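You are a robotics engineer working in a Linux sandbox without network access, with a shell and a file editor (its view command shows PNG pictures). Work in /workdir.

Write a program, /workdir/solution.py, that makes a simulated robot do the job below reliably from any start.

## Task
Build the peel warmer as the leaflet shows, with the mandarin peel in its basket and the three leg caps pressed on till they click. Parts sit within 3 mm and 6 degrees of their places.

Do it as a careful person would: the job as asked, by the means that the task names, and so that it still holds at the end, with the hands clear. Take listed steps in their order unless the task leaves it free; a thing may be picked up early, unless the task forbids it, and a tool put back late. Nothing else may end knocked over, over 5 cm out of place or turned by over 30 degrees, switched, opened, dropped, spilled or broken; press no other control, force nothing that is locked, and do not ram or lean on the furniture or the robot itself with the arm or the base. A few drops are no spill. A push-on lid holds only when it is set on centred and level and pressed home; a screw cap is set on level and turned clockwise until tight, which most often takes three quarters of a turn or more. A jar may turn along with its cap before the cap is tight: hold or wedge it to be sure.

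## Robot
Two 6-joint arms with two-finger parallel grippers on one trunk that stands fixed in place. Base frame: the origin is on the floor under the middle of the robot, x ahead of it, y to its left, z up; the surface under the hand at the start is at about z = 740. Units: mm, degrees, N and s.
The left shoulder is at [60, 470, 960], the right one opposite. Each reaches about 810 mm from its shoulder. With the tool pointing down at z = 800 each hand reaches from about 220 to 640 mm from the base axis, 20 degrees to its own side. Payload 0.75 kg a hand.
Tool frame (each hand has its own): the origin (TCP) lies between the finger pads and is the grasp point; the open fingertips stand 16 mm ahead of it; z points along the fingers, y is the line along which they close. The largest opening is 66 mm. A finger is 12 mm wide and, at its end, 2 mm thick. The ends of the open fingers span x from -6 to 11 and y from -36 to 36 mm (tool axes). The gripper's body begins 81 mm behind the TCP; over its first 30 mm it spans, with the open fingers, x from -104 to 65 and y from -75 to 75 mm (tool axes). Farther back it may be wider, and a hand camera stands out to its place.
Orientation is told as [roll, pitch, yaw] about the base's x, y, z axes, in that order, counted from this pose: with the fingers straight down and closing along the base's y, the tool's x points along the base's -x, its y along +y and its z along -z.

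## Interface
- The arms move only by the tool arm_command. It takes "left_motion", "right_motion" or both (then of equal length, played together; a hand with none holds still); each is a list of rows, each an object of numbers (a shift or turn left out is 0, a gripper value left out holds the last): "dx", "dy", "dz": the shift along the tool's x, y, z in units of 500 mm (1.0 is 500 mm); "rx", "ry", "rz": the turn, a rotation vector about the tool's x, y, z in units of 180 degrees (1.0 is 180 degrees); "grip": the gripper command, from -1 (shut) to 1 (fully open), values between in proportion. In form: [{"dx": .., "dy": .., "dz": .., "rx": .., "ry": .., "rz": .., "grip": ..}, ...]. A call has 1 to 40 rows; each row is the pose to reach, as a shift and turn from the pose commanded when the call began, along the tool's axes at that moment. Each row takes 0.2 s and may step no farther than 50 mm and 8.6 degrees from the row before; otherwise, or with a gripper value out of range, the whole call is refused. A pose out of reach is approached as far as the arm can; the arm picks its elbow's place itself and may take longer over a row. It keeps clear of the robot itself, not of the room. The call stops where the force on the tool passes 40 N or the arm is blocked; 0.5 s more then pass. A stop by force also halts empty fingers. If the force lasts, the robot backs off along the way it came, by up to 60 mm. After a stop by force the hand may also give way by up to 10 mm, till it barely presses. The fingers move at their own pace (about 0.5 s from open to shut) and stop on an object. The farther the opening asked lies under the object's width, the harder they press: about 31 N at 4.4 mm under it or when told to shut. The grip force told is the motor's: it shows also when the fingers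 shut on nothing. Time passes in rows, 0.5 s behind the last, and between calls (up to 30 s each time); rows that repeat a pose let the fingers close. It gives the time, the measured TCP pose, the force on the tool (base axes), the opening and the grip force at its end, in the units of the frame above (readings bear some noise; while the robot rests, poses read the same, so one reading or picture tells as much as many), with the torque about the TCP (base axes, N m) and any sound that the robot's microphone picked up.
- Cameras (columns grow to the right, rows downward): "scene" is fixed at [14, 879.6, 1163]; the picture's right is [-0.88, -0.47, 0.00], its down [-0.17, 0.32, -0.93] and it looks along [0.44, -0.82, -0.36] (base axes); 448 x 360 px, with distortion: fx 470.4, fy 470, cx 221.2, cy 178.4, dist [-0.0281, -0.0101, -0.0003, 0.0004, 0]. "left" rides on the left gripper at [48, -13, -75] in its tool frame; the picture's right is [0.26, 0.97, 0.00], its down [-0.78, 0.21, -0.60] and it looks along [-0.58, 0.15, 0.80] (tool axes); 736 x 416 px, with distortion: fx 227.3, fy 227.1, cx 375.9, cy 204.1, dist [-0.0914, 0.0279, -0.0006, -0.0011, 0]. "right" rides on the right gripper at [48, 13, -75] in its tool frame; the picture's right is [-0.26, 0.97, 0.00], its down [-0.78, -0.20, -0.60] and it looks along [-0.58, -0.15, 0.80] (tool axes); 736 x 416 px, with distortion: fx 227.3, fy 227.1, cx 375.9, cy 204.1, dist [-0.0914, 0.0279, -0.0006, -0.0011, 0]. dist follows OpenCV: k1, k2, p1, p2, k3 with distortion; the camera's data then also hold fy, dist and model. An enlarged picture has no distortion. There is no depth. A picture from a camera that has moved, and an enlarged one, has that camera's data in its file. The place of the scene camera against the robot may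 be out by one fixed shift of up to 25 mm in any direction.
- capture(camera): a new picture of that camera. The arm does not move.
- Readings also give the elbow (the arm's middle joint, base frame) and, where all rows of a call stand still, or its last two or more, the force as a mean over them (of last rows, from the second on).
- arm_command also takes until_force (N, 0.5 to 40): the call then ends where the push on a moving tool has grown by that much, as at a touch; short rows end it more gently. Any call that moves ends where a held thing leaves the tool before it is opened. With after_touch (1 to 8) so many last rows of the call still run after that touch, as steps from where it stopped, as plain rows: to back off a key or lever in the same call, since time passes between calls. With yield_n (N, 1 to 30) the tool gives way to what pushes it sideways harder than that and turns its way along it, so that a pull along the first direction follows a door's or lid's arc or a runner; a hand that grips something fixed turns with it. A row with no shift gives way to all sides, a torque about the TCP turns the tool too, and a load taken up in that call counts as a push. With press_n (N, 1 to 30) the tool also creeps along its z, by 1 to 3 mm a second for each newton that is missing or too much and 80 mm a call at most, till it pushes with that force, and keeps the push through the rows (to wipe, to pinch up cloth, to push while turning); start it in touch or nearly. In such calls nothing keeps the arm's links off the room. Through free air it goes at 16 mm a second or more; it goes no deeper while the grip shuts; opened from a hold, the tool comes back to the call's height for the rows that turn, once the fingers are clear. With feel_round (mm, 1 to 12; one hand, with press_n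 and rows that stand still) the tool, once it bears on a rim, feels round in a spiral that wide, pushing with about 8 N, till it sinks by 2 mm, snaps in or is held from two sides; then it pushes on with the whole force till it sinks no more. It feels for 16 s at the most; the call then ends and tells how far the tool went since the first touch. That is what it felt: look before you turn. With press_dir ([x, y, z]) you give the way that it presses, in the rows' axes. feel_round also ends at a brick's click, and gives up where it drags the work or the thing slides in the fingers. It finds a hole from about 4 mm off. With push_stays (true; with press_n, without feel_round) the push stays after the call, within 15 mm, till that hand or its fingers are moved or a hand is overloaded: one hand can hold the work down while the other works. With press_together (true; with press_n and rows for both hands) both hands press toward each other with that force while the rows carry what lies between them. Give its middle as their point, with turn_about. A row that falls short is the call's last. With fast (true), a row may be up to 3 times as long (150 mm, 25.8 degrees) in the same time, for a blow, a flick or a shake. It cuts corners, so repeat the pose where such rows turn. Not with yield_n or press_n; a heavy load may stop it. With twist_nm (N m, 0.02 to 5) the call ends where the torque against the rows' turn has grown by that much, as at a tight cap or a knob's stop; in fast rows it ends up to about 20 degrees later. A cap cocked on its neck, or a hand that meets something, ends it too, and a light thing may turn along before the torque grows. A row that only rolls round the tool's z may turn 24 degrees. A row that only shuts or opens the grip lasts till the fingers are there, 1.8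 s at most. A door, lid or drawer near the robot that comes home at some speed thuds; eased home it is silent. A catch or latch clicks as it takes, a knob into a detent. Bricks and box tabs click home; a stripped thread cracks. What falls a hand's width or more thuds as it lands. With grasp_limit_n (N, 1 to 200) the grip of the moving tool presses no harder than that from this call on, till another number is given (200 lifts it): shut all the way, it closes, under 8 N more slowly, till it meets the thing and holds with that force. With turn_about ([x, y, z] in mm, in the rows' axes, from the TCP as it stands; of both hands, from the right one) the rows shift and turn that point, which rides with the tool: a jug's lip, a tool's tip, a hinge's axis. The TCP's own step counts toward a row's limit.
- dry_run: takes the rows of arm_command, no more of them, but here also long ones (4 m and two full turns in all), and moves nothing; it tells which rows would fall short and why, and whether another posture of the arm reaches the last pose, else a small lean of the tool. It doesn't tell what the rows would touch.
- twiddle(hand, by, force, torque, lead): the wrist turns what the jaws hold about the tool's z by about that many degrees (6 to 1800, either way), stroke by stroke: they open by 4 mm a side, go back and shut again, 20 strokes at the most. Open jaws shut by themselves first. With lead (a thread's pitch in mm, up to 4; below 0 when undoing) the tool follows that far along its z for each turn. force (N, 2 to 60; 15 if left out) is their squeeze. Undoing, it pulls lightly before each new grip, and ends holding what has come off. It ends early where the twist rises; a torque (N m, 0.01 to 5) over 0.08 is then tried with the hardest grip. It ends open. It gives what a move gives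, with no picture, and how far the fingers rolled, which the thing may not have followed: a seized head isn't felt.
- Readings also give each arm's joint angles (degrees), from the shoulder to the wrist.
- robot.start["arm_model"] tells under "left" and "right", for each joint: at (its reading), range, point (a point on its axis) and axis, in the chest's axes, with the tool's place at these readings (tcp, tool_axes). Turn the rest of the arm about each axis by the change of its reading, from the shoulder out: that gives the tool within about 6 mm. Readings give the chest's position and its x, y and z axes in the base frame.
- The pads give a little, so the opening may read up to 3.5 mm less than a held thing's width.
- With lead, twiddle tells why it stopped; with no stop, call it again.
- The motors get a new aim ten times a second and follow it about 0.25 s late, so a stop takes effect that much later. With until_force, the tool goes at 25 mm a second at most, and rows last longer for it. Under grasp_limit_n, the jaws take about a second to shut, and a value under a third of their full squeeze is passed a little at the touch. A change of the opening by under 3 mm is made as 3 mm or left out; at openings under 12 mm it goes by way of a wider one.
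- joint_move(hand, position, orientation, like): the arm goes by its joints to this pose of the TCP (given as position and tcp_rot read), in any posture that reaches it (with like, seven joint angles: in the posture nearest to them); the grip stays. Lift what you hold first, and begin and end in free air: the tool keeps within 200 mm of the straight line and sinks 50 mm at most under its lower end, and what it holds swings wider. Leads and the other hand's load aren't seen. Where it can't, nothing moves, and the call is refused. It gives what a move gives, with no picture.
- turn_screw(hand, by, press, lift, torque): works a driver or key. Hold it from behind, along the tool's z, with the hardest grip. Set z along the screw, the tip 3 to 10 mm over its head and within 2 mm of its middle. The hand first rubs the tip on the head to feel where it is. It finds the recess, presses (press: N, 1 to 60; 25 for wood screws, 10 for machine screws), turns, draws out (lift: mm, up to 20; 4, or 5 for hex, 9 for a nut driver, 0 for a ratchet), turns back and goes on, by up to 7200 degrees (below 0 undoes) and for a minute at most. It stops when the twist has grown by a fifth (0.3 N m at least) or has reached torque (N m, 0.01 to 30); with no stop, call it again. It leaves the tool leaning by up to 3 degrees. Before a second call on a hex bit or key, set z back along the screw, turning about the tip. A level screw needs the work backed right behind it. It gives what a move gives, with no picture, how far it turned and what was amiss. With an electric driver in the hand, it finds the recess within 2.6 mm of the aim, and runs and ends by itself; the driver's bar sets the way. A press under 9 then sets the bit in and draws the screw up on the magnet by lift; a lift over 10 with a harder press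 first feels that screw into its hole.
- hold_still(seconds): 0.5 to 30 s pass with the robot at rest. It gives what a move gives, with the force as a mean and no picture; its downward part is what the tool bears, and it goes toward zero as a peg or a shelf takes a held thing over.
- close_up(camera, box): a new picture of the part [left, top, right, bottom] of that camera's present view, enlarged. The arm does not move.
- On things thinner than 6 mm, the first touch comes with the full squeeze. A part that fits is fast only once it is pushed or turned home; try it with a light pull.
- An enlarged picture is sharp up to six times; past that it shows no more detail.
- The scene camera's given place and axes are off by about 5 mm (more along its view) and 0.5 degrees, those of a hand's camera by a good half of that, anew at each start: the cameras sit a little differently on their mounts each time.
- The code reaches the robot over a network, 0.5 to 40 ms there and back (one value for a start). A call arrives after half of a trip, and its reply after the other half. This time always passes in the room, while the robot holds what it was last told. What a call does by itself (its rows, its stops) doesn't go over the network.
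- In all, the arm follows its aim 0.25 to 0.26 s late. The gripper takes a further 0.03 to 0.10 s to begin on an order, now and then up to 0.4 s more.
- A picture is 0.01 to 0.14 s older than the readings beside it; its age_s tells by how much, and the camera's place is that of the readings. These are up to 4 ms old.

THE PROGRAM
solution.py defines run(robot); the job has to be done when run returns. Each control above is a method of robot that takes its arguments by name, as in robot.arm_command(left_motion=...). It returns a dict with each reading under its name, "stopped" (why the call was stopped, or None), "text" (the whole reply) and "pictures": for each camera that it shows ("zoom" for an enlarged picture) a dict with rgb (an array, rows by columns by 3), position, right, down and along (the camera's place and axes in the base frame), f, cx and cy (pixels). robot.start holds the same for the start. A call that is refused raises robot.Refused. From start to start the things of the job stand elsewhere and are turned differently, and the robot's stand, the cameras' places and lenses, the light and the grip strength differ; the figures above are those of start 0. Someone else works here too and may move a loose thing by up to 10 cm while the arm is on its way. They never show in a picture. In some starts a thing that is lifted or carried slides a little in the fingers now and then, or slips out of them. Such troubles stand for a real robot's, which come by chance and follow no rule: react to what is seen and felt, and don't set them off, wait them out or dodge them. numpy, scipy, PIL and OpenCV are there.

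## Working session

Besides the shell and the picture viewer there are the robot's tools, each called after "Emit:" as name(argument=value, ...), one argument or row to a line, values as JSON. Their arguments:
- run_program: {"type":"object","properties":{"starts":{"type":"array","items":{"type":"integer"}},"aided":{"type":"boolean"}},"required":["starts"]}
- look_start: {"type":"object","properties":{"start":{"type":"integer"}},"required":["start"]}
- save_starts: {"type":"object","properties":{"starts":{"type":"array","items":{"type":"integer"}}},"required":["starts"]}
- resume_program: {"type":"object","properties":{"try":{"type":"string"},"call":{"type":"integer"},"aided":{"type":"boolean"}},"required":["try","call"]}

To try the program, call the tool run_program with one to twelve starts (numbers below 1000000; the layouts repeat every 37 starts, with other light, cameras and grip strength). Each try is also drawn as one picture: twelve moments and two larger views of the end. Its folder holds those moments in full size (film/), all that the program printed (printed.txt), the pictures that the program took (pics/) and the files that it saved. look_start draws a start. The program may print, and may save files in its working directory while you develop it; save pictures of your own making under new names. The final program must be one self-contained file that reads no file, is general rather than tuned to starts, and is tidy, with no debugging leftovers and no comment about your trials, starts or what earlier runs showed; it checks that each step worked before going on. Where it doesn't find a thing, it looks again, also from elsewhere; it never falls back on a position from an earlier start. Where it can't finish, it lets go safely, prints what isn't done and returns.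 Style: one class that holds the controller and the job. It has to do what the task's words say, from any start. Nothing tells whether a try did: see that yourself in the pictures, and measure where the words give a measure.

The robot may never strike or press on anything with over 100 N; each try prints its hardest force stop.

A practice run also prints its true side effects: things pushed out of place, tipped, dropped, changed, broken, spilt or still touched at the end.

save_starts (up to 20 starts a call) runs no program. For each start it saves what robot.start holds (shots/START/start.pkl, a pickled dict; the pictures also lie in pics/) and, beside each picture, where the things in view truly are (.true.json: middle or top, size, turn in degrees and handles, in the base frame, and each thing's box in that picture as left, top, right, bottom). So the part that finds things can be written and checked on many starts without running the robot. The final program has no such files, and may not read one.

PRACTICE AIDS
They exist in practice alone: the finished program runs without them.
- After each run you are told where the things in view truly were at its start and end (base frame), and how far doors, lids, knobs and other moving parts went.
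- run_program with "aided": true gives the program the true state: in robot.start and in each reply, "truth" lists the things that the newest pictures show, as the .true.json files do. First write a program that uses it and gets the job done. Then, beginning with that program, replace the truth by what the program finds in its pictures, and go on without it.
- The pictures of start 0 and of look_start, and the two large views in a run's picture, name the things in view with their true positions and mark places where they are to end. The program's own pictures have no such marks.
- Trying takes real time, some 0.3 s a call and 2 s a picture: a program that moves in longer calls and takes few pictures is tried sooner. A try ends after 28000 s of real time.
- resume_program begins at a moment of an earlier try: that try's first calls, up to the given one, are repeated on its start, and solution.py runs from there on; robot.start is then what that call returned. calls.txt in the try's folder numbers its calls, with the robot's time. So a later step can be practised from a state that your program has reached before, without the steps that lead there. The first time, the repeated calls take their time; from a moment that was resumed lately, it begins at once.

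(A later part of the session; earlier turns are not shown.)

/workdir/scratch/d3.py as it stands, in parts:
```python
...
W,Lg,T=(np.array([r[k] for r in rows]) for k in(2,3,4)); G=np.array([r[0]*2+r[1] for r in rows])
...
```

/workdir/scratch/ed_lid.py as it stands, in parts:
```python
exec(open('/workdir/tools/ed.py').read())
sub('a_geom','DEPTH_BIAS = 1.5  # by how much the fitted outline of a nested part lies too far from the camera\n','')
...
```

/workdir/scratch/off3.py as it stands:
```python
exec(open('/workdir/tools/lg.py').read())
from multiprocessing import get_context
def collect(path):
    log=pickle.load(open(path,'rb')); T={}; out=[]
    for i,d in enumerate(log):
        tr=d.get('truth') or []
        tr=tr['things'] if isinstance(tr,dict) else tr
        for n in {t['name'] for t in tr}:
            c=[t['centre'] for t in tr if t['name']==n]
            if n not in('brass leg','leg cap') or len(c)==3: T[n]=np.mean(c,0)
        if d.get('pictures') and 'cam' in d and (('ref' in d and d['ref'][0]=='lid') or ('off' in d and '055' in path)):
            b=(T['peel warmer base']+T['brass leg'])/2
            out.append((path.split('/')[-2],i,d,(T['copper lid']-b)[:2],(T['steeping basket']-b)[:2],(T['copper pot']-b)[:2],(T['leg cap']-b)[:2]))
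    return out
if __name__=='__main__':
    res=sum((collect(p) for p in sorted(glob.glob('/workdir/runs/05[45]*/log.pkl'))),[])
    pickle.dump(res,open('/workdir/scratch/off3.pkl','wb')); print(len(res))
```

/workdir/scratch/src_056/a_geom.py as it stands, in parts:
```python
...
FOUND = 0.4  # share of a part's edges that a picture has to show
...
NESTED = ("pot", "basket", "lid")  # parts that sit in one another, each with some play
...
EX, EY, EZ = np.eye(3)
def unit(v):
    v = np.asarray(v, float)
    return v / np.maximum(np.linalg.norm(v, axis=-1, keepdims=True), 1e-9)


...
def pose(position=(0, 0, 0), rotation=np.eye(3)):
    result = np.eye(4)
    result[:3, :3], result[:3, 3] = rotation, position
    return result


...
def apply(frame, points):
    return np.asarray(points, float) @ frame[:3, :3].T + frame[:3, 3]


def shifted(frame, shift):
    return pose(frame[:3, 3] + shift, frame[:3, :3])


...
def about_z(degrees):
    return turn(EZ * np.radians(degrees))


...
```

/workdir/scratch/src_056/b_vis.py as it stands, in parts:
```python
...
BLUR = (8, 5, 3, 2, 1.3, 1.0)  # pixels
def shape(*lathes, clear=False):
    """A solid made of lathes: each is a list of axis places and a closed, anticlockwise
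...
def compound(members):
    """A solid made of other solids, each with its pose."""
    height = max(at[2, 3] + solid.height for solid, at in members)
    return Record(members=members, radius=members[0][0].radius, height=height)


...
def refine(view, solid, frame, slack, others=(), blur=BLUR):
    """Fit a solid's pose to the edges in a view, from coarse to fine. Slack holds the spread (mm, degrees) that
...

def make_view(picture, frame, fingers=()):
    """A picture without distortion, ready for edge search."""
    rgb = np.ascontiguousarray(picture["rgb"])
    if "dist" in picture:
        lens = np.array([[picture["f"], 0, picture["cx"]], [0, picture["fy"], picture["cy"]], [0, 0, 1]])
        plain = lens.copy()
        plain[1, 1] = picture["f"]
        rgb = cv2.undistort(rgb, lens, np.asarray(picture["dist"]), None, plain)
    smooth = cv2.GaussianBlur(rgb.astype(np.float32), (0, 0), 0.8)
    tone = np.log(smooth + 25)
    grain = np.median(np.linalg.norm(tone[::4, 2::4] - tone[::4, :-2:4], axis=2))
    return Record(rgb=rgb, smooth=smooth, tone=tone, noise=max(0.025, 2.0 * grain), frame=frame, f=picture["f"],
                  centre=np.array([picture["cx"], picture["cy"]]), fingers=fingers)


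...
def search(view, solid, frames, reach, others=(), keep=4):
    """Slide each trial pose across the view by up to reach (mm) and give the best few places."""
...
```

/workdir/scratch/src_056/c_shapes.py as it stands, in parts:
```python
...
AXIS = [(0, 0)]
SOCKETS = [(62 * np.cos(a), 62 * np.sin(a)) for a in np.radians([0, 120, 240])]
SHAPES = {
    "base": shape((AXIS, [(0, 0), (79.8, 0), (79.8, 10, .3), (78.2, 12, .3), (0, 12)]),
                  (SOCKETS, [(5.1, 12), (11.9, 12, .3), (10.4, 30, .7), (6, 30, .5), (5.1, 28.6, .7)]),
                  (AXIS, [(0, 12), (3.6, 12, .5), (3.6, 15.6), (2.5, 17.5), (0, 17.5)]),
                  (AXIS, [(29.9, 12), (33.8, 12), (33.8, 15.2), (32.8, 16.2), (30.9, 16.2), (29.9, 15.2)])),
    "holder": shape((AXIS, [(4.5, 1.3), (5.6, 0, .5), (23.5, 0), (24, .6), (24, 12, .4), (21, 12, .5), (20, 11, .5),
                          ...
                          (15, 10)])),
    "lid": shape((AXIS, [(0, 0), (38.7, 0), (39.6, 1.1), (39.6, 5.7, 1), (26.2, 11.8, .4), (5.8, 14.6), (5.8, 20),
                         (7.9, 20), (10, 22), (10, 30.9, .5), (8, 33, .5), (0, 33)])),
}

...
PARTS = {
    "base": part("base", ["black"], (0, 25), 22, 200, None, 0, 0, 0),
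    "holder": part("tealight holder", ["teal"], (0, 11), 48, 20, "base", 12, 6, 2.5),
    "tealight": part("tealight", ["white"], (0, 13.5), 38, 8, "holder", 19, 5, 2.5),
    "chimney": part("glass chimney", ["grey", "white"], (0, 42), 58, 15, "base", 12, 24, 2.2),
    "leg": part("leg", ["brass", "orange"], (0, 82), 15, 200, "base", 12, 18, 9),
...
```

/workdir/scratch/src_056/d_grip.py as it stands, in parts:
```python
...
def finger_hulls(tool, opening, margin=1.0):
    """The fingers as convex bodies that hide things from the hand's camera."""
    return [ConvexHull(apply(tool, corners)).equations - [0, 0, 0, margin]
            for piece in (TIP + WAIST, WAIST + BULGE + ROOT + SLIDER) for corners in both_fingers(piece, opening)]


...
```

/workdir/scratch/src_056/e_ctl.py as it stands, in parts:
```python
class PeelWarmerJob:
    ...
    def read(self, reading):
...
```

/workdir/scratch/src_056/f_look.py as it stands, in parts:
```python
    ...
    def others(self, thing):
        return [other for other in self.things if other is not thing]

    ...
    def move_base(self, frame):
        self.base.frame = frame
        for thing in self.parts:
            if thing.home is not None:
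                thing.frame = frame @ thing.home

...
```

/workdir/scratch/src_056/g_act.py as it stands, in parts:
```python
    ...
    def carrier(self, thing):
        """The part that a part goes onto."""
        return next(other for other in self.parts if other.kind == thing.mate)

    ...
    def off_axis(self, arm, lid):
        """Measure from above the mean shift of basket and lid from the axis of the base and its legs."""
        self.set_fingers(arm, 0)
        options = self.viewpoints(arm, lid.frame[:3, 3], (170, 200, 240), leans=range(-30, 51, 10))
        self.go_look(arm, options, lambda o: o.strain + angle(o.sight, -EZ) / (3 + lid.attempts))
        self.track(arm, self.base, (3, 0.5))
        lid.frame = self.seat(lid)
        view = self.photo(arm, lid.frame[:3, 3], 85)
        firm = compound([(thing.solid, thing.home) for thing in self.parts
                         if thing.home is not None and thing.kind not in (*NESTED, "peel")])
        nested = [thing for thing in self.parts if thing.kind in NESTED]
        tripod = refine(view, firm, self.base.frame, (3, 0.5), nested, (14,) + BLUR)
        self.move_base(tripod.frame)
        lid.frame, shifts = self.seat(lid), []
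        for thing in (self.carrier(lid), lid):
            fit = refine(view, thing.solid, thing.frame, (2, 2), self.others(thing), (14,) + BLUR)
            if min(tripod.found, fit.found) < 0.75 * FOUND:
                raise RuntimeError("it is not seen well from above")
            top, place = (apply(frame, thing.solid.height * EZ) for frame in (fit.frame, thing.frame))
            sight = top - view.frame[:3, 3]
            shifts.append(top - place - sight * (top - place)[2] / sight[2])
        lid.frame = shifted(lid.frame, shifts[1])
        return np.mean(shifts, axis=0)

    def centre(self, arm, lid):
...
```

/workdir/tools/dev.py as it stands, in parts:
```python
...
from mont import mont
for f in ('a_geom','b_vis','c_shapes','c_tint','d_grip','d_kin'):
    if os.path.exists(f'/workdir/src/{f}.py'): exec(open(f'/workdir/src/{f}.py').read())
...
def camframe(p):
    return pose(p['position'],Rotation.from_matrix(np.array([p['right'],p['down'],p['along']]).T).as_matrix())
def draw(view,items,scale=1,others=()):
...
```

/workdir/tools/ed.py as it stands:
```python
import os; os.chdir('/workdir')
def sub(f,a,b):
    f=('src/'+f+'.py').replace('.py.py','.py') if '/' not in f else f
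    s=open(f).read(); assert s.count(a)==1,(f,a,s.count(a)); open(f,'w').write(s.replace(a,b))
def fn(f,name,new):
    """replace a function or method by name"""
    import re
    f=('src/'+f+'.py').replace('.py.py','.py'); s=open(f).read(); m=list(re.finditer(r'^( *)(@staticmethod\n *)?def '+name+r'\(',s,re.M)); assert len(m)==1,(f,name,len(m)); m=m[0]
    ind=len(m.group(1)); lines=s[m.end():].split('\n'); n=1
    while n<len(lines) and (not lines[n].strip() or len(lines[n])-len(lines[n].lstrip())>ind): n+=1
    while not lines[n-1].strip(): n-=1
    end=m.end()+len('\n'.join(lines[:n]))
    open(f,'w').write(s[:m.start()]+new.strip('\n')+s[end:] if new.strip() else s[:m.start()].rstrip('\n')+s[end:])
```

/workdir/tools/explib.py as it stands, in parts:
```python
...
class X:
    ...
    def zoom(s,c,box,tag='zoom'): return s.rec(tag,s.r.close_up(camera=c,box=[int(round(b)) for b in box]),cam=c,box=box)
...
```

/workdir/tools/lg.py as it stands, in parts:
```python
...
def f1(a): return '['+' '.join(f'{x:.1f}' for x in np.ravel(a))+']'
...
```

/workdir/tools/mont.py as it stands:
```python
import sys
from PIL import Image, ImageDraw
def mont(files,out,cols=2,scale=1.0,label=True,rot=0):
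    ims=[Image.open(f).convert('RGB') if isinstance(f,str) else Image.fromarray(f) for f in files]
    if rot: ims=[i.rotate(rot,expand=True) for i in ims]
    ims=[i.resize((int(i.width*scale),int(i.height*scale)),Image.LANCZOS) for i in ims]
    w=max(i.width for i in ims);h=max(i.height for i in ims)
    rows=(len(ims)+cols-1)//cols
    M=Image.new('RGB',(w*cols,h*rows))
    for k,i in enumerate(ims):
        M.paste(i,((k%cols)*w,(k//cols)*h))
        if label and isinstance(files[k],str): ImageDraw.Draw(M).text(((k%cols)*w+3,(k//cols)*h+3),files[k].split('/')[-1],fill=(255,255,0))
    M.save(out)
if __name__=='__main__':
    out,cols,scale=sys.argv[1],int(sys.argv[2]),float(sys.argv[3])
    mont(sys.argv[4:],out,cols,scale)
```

View /workdir/scratch/o.png

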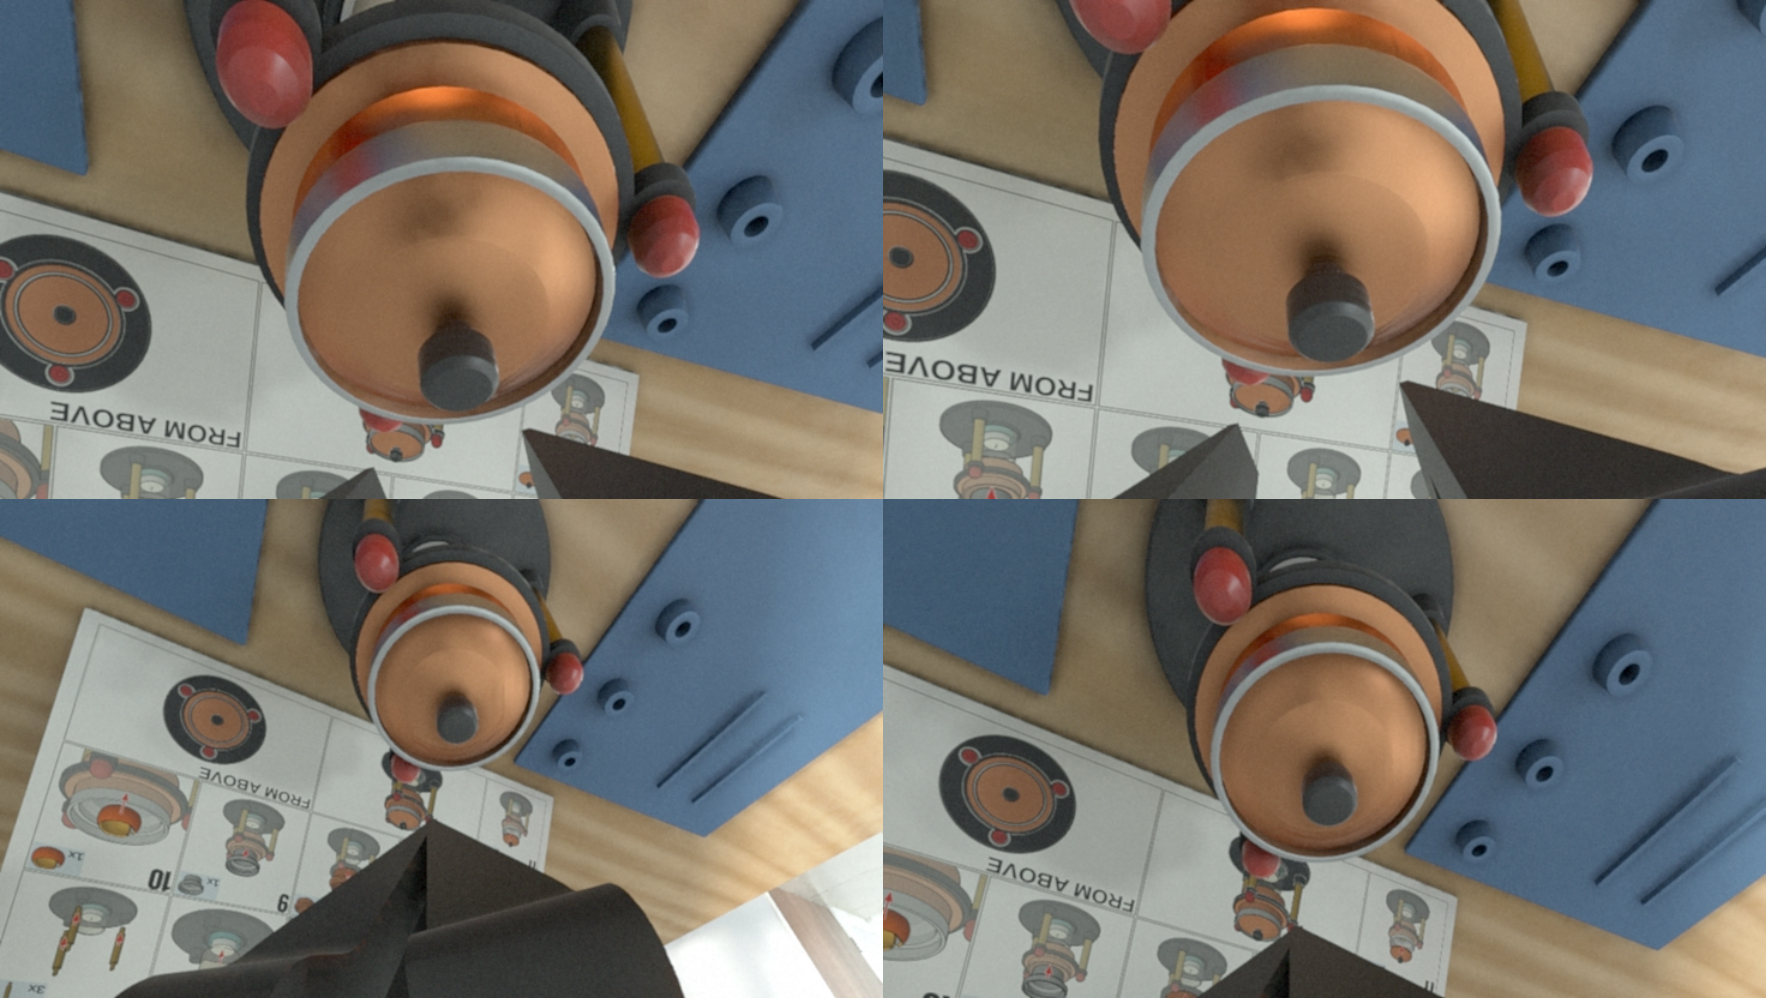

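```bash
cd /workdir && cat > scratch/off6.py <<'EOF'
exec(open('/workdir/tools/lg.py').read())
import json
def load(run,n):
    p=json.load(open(f'/workdir/runs/{run}/pics/{n}_zoom.json')); p['rgb']=cv2.imread(f'/workdir/runs/{run}/pics/{n}_zoom.png')[...,::-1]
    return make_view(p,camframe(p))
ASM=[(k,pose([*pl,PARTS[k].seat])) for k in PARTS for pl in (SOCKETS if k in('leg','cap') else [(0,0)])]
FULL=compound([(SHAPES[k],h) for k,h in ASM]); FIRM=compound([(SHAPES[k],h) for k,h in ASM if k not in(*NESTED,'peel')])
def locate(v,base):
    best=max((refine(v,FULL,t,(15,4)) for t in search(v,FULL,[shifted(base,k*unit(base[:3,3]-v.frame[:3,3])) for k in(-10,0,10)],40)),key=lambda f:f.found)
    return refine(v,FULL,best.frame,(15,4),(),(14,)+BLUR)
def measure(v,base,verbose=True):
    things=lambda T,skip:[Record(kind=k,solid=SHAPES[k],frame=T@h) for k,h in ASM if skip(k)]
    f=refine(v,FIRM,base,(3,.5),things(base,lambda k:k in NESTED),(14,)+BLUR); out=[]; fits=[]
    for kind in('basket','lid'):
        seat=f.frame@pose([0,0,PARTS[kind].seat]); p=refine(v,SHAPES[kind],seat,(2,2),things(f.frame,lambda k:k!=kind),(14,)+BLUR)
        top,place=(apply(T,SHAPES[kind].height*EZ) for T in(p.frame,seat)); s=top-v.frame[:3,3]; m=top-place
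        out.append(m-s*m[2]/s[2]); fits.append(p)
    if verbose: print('  found %.2f'%f.found,[round(p.found,2) for p in fits],f1(out[0][:2]),f1(out[1][:2]),'tripod moved',f1((f.frame-base)[:3,3]),'top',f1(apply(f.frame,141*EZ)-apply(base,141*EZ)))
    return f,fits,out
if __name__=='__main__':
    ims=[]
    for n in(1148,1149):
        v=load('057_start91',n); b=locate(v,pose([535,-35,740],about_z(0))); print(n,b.found,f1(b.frame[:3,3]),f1(np.degrees(b.frame[:2,2])))
        f,fits,out=measure(v,b.frame); f2,fits2,_=measure(v,f.frame); f3,fits3,_=measure(v,f2.frame)
        v.rgb=(255*(v.rgb/255)**.7).astype(np.uint8)
        for F,P in((f,fits),(f3,fits3)): ims.append(draw(v,[(FIRM,F.frame),(SHAPES['basket'],P[0].frame,(0,255,255)),(SHAPES['lid'],P[1].frame,(255,0,255))],2.2)[:,350:1250])
    mont(ims[2:],'/workdir/scratch/o.png',2)
EOF
python3 scratch/off6.py
```

```text
1148 0.5326644429502464 [535.6 -38.2 738.2] [0.1 -0.4]
  found 0.49 [np.float64(0.83), np.float64(0.47)] [-1.0 -1.2] [-0.5 -1.2] tripod moved [-0.3 -0.2 2.3] top [-0.0 0.4 2.3]
  found 0.51 [np.float64(0.83), np.float64(0.48)] [-1.2 -1.4] [-0.6 -1.3] tripod moved [-0.1 -0.2 0.4] top [0.0 0.1 0.4]
  found 0.50 [np.float64(0.83), np.float64(0.46)] [-1.4 -1.6] [-0.4 -1.4] tripod moved [-0.0 -0.1 0.1] top [0.1 0.1 0.1]
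1149 0.5133748837948104 [535.8 -37.9 738.0] [0.1 -0.4]
  found 0.51 [np.float64(0.84), np.float64(0.47)] [-1.1 -1.4] [0.1 -0.6] tripod moved [-0.5 -0.3 2.7] top [-0.1 0.4 2.7]
  found 0.53 [np.float64(0.84), np.float64(0.46)] [-1.2 -1.5] [0.3 -0.4] tripod moved [-0.1 -0.1 0.2] top [0.0 0.1 0.2]
  found 0.53 [np.float64(0.84), np.float64(0.46)] [-1.2 -1.5] [0.3 -0.5] tripod moved [-0.0 -0.0 0.0] top [0.0 0.0 0.0]
```

View /workdir/scratch/o.png

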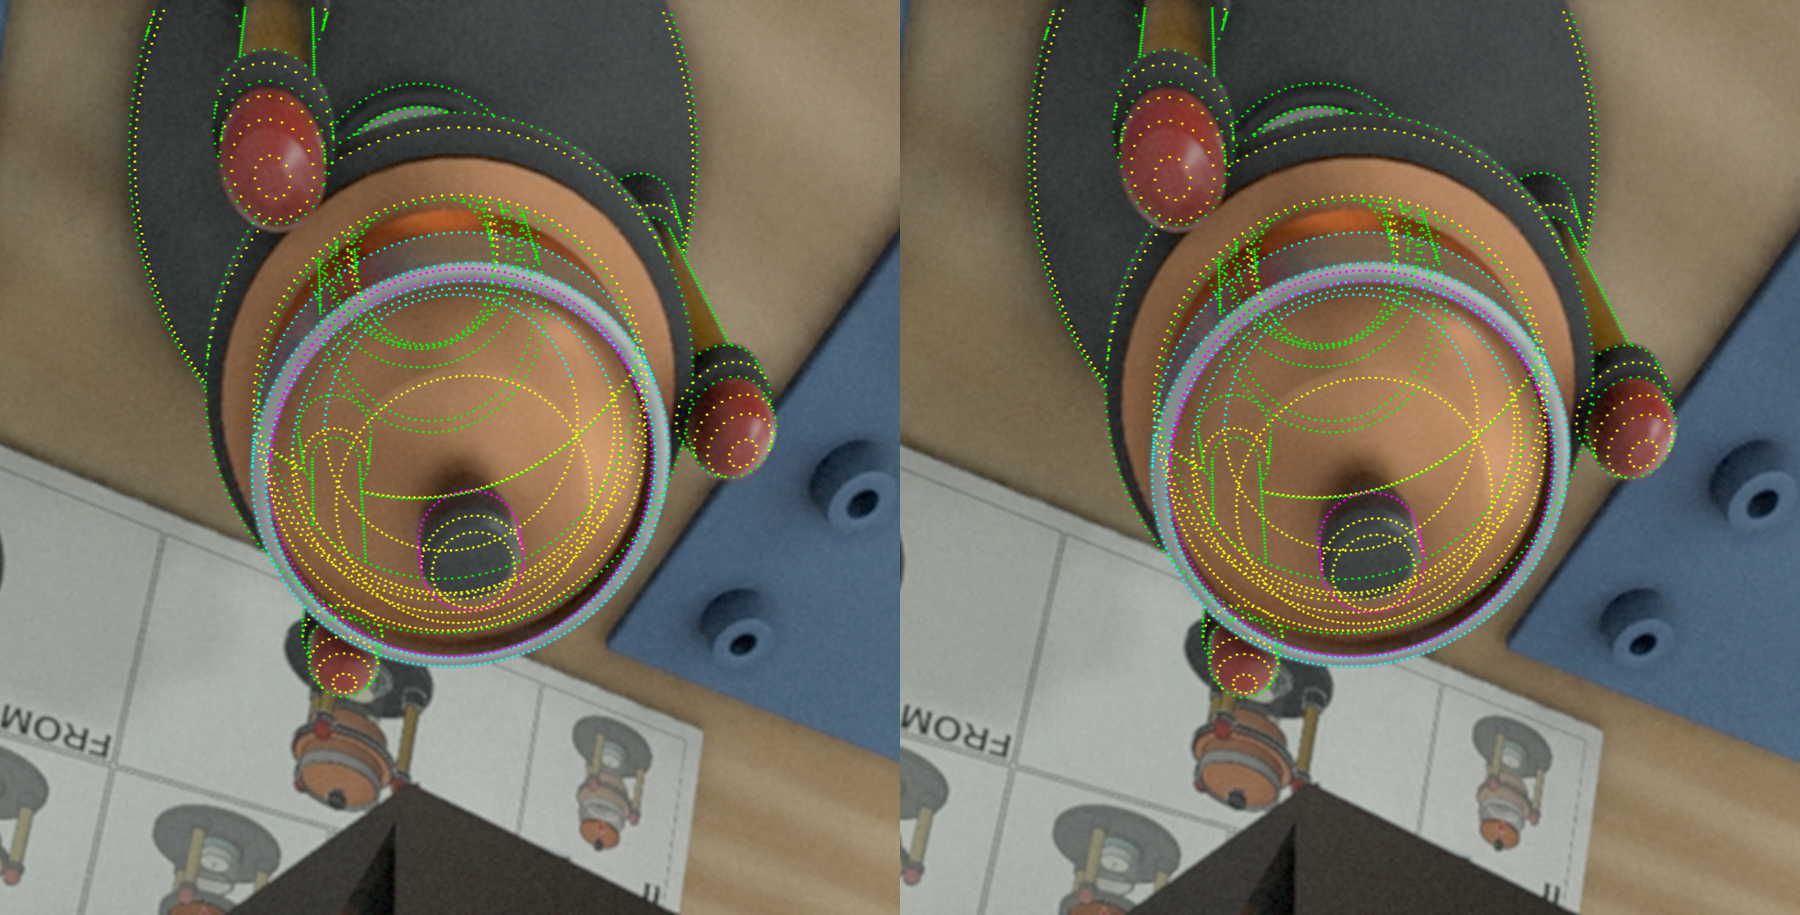

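```bash
cd /workdir && sed -i "s/'055' in path/'054' not in path/; s/05\[45\]/05[456]/" scratch/off3.py && python3 scratch/off3.py && cat > scratch/off7.py <<'EOF'
exec(open('/workdir/scratch/off6.py').read().split("if __name__")[0])
from multiprocessing import get_context
res=pickle.load(open('/workdir/scratch/off3.pkl','rb'))
# start: base, yaw, mean of legs, basket, lid
END={82:((410,-40),-95,(410.7,-40.3),(410,-41),(410,-41)),85:((497,17),-97,(497.3,16.7),(498,17),(497,17)),86:((482,60),-92,(482.3,59.7),(483,59),(483,59)),
87:((511,-29),-88,(511,-29),(511,-30),(511,-29)),88:((509,15),-87,(509,15),(509,15),(509,15)),89:((485,13),-94,(485,13),(486,12),(486,13)),90:((471,11),-91,(471.3,11.3),(472,11),(472,11)),
91:((535,-35),-90,(535,-35),(533,-37),(533,-38)),92:((460,61),-95,(460.3,60.7),(459,60),(460,60)),93:((485,-85),-90,(485,-85),(485,-86),(484,-85)),94:((547,23),-93,(546.7,23.7),(547,23),(547,23)),95:((545,19),3,(545,19.3),(547,20),(546,19))}
for s,(b,yaw,l,bk,ld) in END.items():
    n=max(int(os.path.basename(f).split('_')[0]) for f in glob.glob(f'/workdir/runs/057_start{s}/pics/*zoom.png')); c=(np.array(b)+l)/2
    res.append((f'057_start{s}',n,pose([*b,740],about_z(yaw+90)),ld-c,bk-c,0,0))
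knob=shape((AXIS,[(0,20),(7.9,20),(10,22),(10,30.9,.5),(8,33,.5),(0,33)]))
knob2=shape((AXIS,[(0,14.6),(5.8,14.6),(5.8,20),(7.9,20),(10,22),(10,30.9,.5),(8,33,.5),(0,33)]))
def one(r):
    run,i,d,tl,tb,tp,tc=r
    if isinstance(d,dict):
        v=vw(d); v.fingers=finger_hulls(d['tool'],d['op']); base=[T for k,T in d['things'] if k=='base'][0]
    else:
        v=load(run,i); base=locate(v,d).frame
    things=lambda T,skip:[Record(kind=k,solid=SHAPES[k],frame=T@h) for k,h in ASM if skip(k)]
    f=refine(v,FIRM,base,(3,.5),things(base,lambda k:k in NESTED),(14,)+BLUR)
    def m(kind,solid,start,slack,h,others,blur=(14,)+BLUR):
        seat=f.frame@pose([0,0,PARTS[kind].seat]); p=refine(v,solid,shifted(seat,start),slack,others,blur)
        pt=apply(p.frame,h*EZ); miss=pt-apply(seat,h*EZ); sg=pt-v.frame[:3,3]
        return (miss-sg*miss[2]/sg[2]),p.found
    o={}; Z=np.zeros(3)
    b=m('basket',SHAPES['basket'],Z,(2,2),49,things(f.frame,lambda k:k!='basket')); o['basket']=b+(tb,)
    b2=m('basket',SHAPES['basket'],b[0],(2,2),49,things(shifted(f.frame,b[0]),lambda k:k!='basket')); o['basket2']=b2+(tb,)
    o['lid']=m('lid',SHAPES['lid'],Z,(2,2),33,things(f.frame,lambda k:k!='lid'))+(tl,)
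    o['lid from b']=m('lid',SHAPES['lid'],b[0],(2,2),33,things(shifted(f.frame,b[0]),lambda k:k!='lid'))+(tl,)
    for nm,sol in(('knob',knob),('knob2',knob2)):
      for h in(27,33):
        o[f'{nm} {h}']=m('lid',sol,Z,(2,.5),h,())+(tl,)
        o[f'{nm} {h} b']=m('lid',sol,b[0],(2,.5),h,())+(tl,)
        o[f'{nm} {h} b22']=m('lid',sol,b[0],(2,2),h,())+(tl,)
        o[f'{nm} {h} 22']=m('lid',sol,Z,(2,2),h,())+(tl,)
    return o,unit((f.frame[:3,3]+140*EZ-v.frame[:3,3])),run
if __name__=='__main__':
    with get_context('fork').Pool(2) as p: out=p.map(one,res)
    for k in out[0][0]:
        e=np.array([o[k][0][:2]-o[k][2] for o,s,_ in out]); s=np.array([unit(s[:2]) for o,s,_ in out]); al=(e*s).sum(1); t=np.array([o[k][2] for o,s,_ in out]); n=np.linalg.norm(e,axis=1)
        print(f'{k:14s} rms {np.sqrt((e**2).sum(1).mean()):.2f} max {n.max():.2f} {out[n.argmax()][2]} along {al.mean():.2f}+-{al.std():.2f} gain {1+(e*t).sum()/(t*t).sum():.2f} fmin %.2f'%min(o[k][1] for o,s,_ in out),'91:',f1([o[k][0][:2] for o,_,r in out if r=='057_start91'][0]))
EOF
python3 scratch/off7.py
```

```text
62
basket         rms 0.55 max 1.30 055_start98 along -0.16+-0.38 gain 0.73 fmin 0.60 91: [-1.1 -1.4]
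basket2        rms 0.55 max 1.30 055_start98 along -0.15+-0.38 gain 0.73 fmin 0.61 91: [-1.1 -1.3]
lid            rms 0.77 max 3.21 057_start91 along 0.11+-0.61 gain 0.67 fmin 0.39 91: [0.1 -0.6]
lid from b     rms 0.70 max 1.53 057_start82 along 0.07+-0.52 gain 0.72 fmin 0.39 91: [-1.1 -2.1]
knob 27        rms 0.73 max 3.12 057_start91 along 0.03+-0.57 gain 0.64 fmin 0.28 91: [0.1 -0.7]
knob 27 b      rms 0.64 max 1.58 055_start98 along -0.00+-0.46 gain 0.73 fmin 0.44 91: [-1.3 -2.0]
knob 27 b22    rms 0.64 max 1.58 055_start98 along -0.01+-0.46 gain 0.73 fmin 0.44 91: [-1.3 -2.0]
knob 27 22     rms 0.65 max 1.61 055_start98 along 0.00+-0.47 gain 0.69 fmin 0.45 91: [-1.2 -1.9]
knob 33        rms 0.73 max 3.11 057_start91 along 0.03+-0.57 gain 0.64 fmin 0.28 91: [0.1 -0.7]
knob 33 b      rms 0.64 max 1.58 055_start98 along -0.01+-0.46 gain 0.73 fmin 0.44 91: [-1.3 -2.0]
knob 33 b22    rms 0.65 max 1.55 055_start98 along 0.01+-0.47 gain 0.73 fmin 0.44 91: [-1.3 -2.0]
knob 33 22     rms 0.65 max 1.56 055_start98 along 0.01+-0.47 gain 0.72 fmin 0.45 91: [-1.2 -2.0]
knob2 27       rms 0.65 max 1.62 055_start98 along 0.06+-0.46 gain 0.70 fmin 0.46 91: [-1.2 -1.9]
knob2 27 b     rms 0.64 max 1.58 055_start98 along 0.05+-0.45 gain 0.73 fmin 0.44 91: [-1.3 -2.0]
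knob2 27 b22   rms 0.64 max 1.58 055_start98 along 0.05+-0.45 gain 0.73 fmin 0.44 91: [-1.3 -2.0]
knob2 27 22    rms 0.65 max 1.61 055_start98 along 0.06+-0.47 gain 0.70 fmin 0.45 91: [-1.2 -1.9]
knob2 33       rms 0.65 max 1.61 055_start98 along 0.05+-0.46 gain 0.70 fmin 0.46 91: [-1.2 -1.9]
knob2 33 b     rms 0.64 max 1.58 055_start98 along 0.05+-0.46 gain 0.73 fmin 0.44 91: [-1.3 -2.0]
knob2 33 b22   rms 0.65 max 1.55 055_start98 along 0.06+-0.46 gain 0.73 fmin 0.44 91: [-1.3 -2.0]
knob2 33 22    rms 0.65 max 1.56 055_start98 along 0.06+-0.47 gain 0.72 fmin 0.45 91: [-1.2 -2.0]
```

```bash
cd /workdir && python3 - <<'EOF'
exec(open('/workdir/tools/ed.py').read())
sub('c_shapes','''SHAPES = {
''','''KNOB = [(5.8, 14.6), (5.8, 20), (7.9, 20), (10, 22), (10, 30.9, .5), (8, 33, .5), (0, 33)]
SHAPES = {
''')
sub('c_shapes','''    "lid": shape((AXIS, [(0, 0), (38.7, 0), (39.6, 1.1), (39.6, 5.7, 1), (26.2, 11.8, .4), (5.8, 14.6), (5.8, 20),
                         (7.9, 20), (10, 22), (10, 30.9, .5), (8, 33, .5), (0, 33)])),
''','''    "lid": shape((AXIS, [(0, 0), (38.7, 0), (39.6, 1.1), (39.6, 5.7, 1), (26.2, 11.8, .4), *KNOB])),
    "knob": shape((AXIS, [(0, 14.6), *KNOB])),
''')
sub('b_vis','''def make_view(''','''def level_shift(view, solid, frame, others=()):
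    """How far a solid lies beside a pose at the right height, by the line of sight to its top."""
    fit = refine(view, solid, frame, (2, 2), others, (14,) + BLUR)
    if fit.found < 0.75 * FOUND:
        raise RuntimeError("it is not seen well from above")
    top, place = (apply(at, solid.height * EZ) for at in (fit.frame, frame))
    sight = top - view.frame[:3, 3]
    return top - place - sight * (top - place)[2] / sight[2]


def make_view(''')
s=open('src/g_act.py').read()
a=s.index("        self.move_base(tripod.frame)\n"); b=s.index("        return np.mean(shifts, axis=0)\n")+len("        return np.mean(shifts, axis=0)\n")
s=s[:a]+'''        if tripod.found < 0.75 * FOUND:
            raise RuntimeError("the base is not seen well from above")
        self.move_base(tripod.frame)
        basket, lid.frame = self.carrier(lid), self.seat(lid)
        aside = level_shift(view, basket.solid, basket.frame, self.others(basket))
        play = level_shift(view, SHAPES["knob"], shifted(lid.frame, aside))
        lid.frame = shifted(lid.frame, aside + play)
        return aside + play / 2
'''+s[b:]
open('src/g_act.py','w').write(s)
EOF
grep -n "SHAPES" src/*.py | cut -c1-160; cd runs/057_start91; awk '{print $1,$2,$4}' calls.txt | sed -n '800,902p' | tr '\n' ';'; echo; ls pics | grep png | sort -n | awk -F_ '$1>850 && $1<965' | tr '\n' ' '
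```

```text
src/c_shapes.py:8:SHAPES = {
src/c_tint.py:144:    solid = SHAPES["cap"]
src/c_tint.py:153:    solid, eye, fits = SHAPES[kind], view.frame[:3, 3], []
src/d_kin.py:140:        height = min(height, 0.4 * SHAPES[kind].height)
src/e_ctl.py:17:        self.parts = [Record(kind=kind, solid=SHAPES[kind], frame=None, grip=None, home=None, last=None, fallen=False,
src/f_look.py:183:            self.stands.append(Record(kind="stand", solid=SHAPES["stand"], frame=foot))
src/g_act.py:321:        play = level_shift(view, SHAPES["knob"], shifted(lid.frame, aside))
800 976.2 close_up;801 976.6 close_up;802 977.6 arm_command;803 978.6 arm_command;804 979.5 arm_command;805 980.4 arm_command;806 981.3 arm_command;807 982.2 arm_command;808 983.2 arm_command;809 984.1 arm_command;810 985.2 arm_command;811 986.1 arm_command;812 987.0 arm_command;813 988.0 arm_command;814 988.9 arm_command;815 989.8 arm_command;816 990.7 arm_command;817 991.7 arm_command;818 992.6 arm_command;819 993.5 arm_command;820 994.4 arm_command;821 996.6 arm_command;822 998.1 arm_command;823 1000.5 arm_command;824 1000.5 close_up;825 1001.2 close_up;826 1001.3 close_up;827 1004.4 arm_command;828 1005.9 arm_command;829 1005.9 capture;830 1006.1 close_up;831 1011.4 arm_command;832 1015.4 arm_command;833 1015.4 close_up;834 1017.4 arm_command;835 1017.4 close_up;836 1018.6 arm_command;837 1019.8 arm_command;838 1020.9 arm_command;839 1021.8 arm_command;840 1022.7 arm_command;841 1023.6 arm_command;842 1025.4 arm_command;843 1027.5 arm_command;844 1027.5 close_up;845 1033.0 arm_command;846 1033.0 close_up;847 1033.1 close_up;848 1033.4 close_up;849 1035.0 arm_command;850 1035.0 close_up;851 1035.1 close_up;852 1035.4 close_up;853 1036.6 arm_command;854 1037.5 arm_command;855 1038.5 arm_command;856 1039.4 arm_command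;857 1040.3 arm_command;858 1041.4 arm_command;859 1042.4 arm_command;860 1042.4 close_up;861 1042.5 close_up;862 1042.8 close_up;863 1044.0 arm_command;864 1044.9 arm_command;865 1045.8 arm_command;866 1046.8 arm_command;867 1047.7 arm_command;868 1048.6 arm_command;869 1049.5 arm_command;870 1050.5 arm_command;871 1051.4 arm_command;872 1052.3 arm_command;873 1053.2 arm_command;874 1054.1 arm_command;875 1055.1 arm_command;876 1056.0 arm_command;877 1056.9 arm_command;878 1057.8 arm_command;879 1058.8 arm_command;880 1059.7 arm_command;881 1060.6 arm_command;882 1061.5 arm_command;883 1062.7 arm_command;884 1063.6 arm_command;885 1064.9 arm_command;886 1065.8 arm_command;887 1068.0 arm_command;888 1069.1 arm_command;889 1071.3 arm_command;890 1073.0 arm_command;891 1073.7 joint_move;892 1076.3 arm_command;893 1078.1 arm_command;894 1078.1 capture;895 1078.2 close_up;896 1081.8 arm_command;897 1081.8 capture;898 1081.9 close_up;899 1086.2 arm_command;900 1089.6 arm_command;901 1089.6 capture;902 1089.7 close_up;
855_zoom.png 856_zoom.png 857_zoom.png 880_zoom.png 881_zoom.png 882_zoom.png 885_right.png 886_zoom.png 889_zoom.png 891_zoom.png 901_zoom.png 903_zoom.png 904_zoom.png 905_zoom.png 907_zoom.png 908_zoom.png 909_zoom.png 917_zoom.png 918_zoom.png 919_zoom.png 952_right.png 953_zoom.png 955_right.png 956_zoom.png 959_left.png 960_zoom.png 961_zoom.png 962_zoom.png 
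```

```bash
cd /workdir/runs/057_start91 && python3 - <<'EOF'
import sys; sys.path.insert(0,'/workdir/tools')
from mont import mont
import cv2,numpy as np,glob
ims=[]
for i in(903,917,919,952,953,955,956,959,960):
    im=cv2.imread(glob.glob(f'pics/{i}_*.png')[0])[...,::-1]; im=np.ascontiguousarray(cv2.resize((255*(im/255)**.7).astype(np.uint8),None,fx=.85,fy=.85)); cv2.putText(im,str(i),(5,20),0,.6,(255,255,0),2); ims.append(im)
mont(ims,'/workdir/scratch/o.png',3)
EOF
```

```text
(no output)
```

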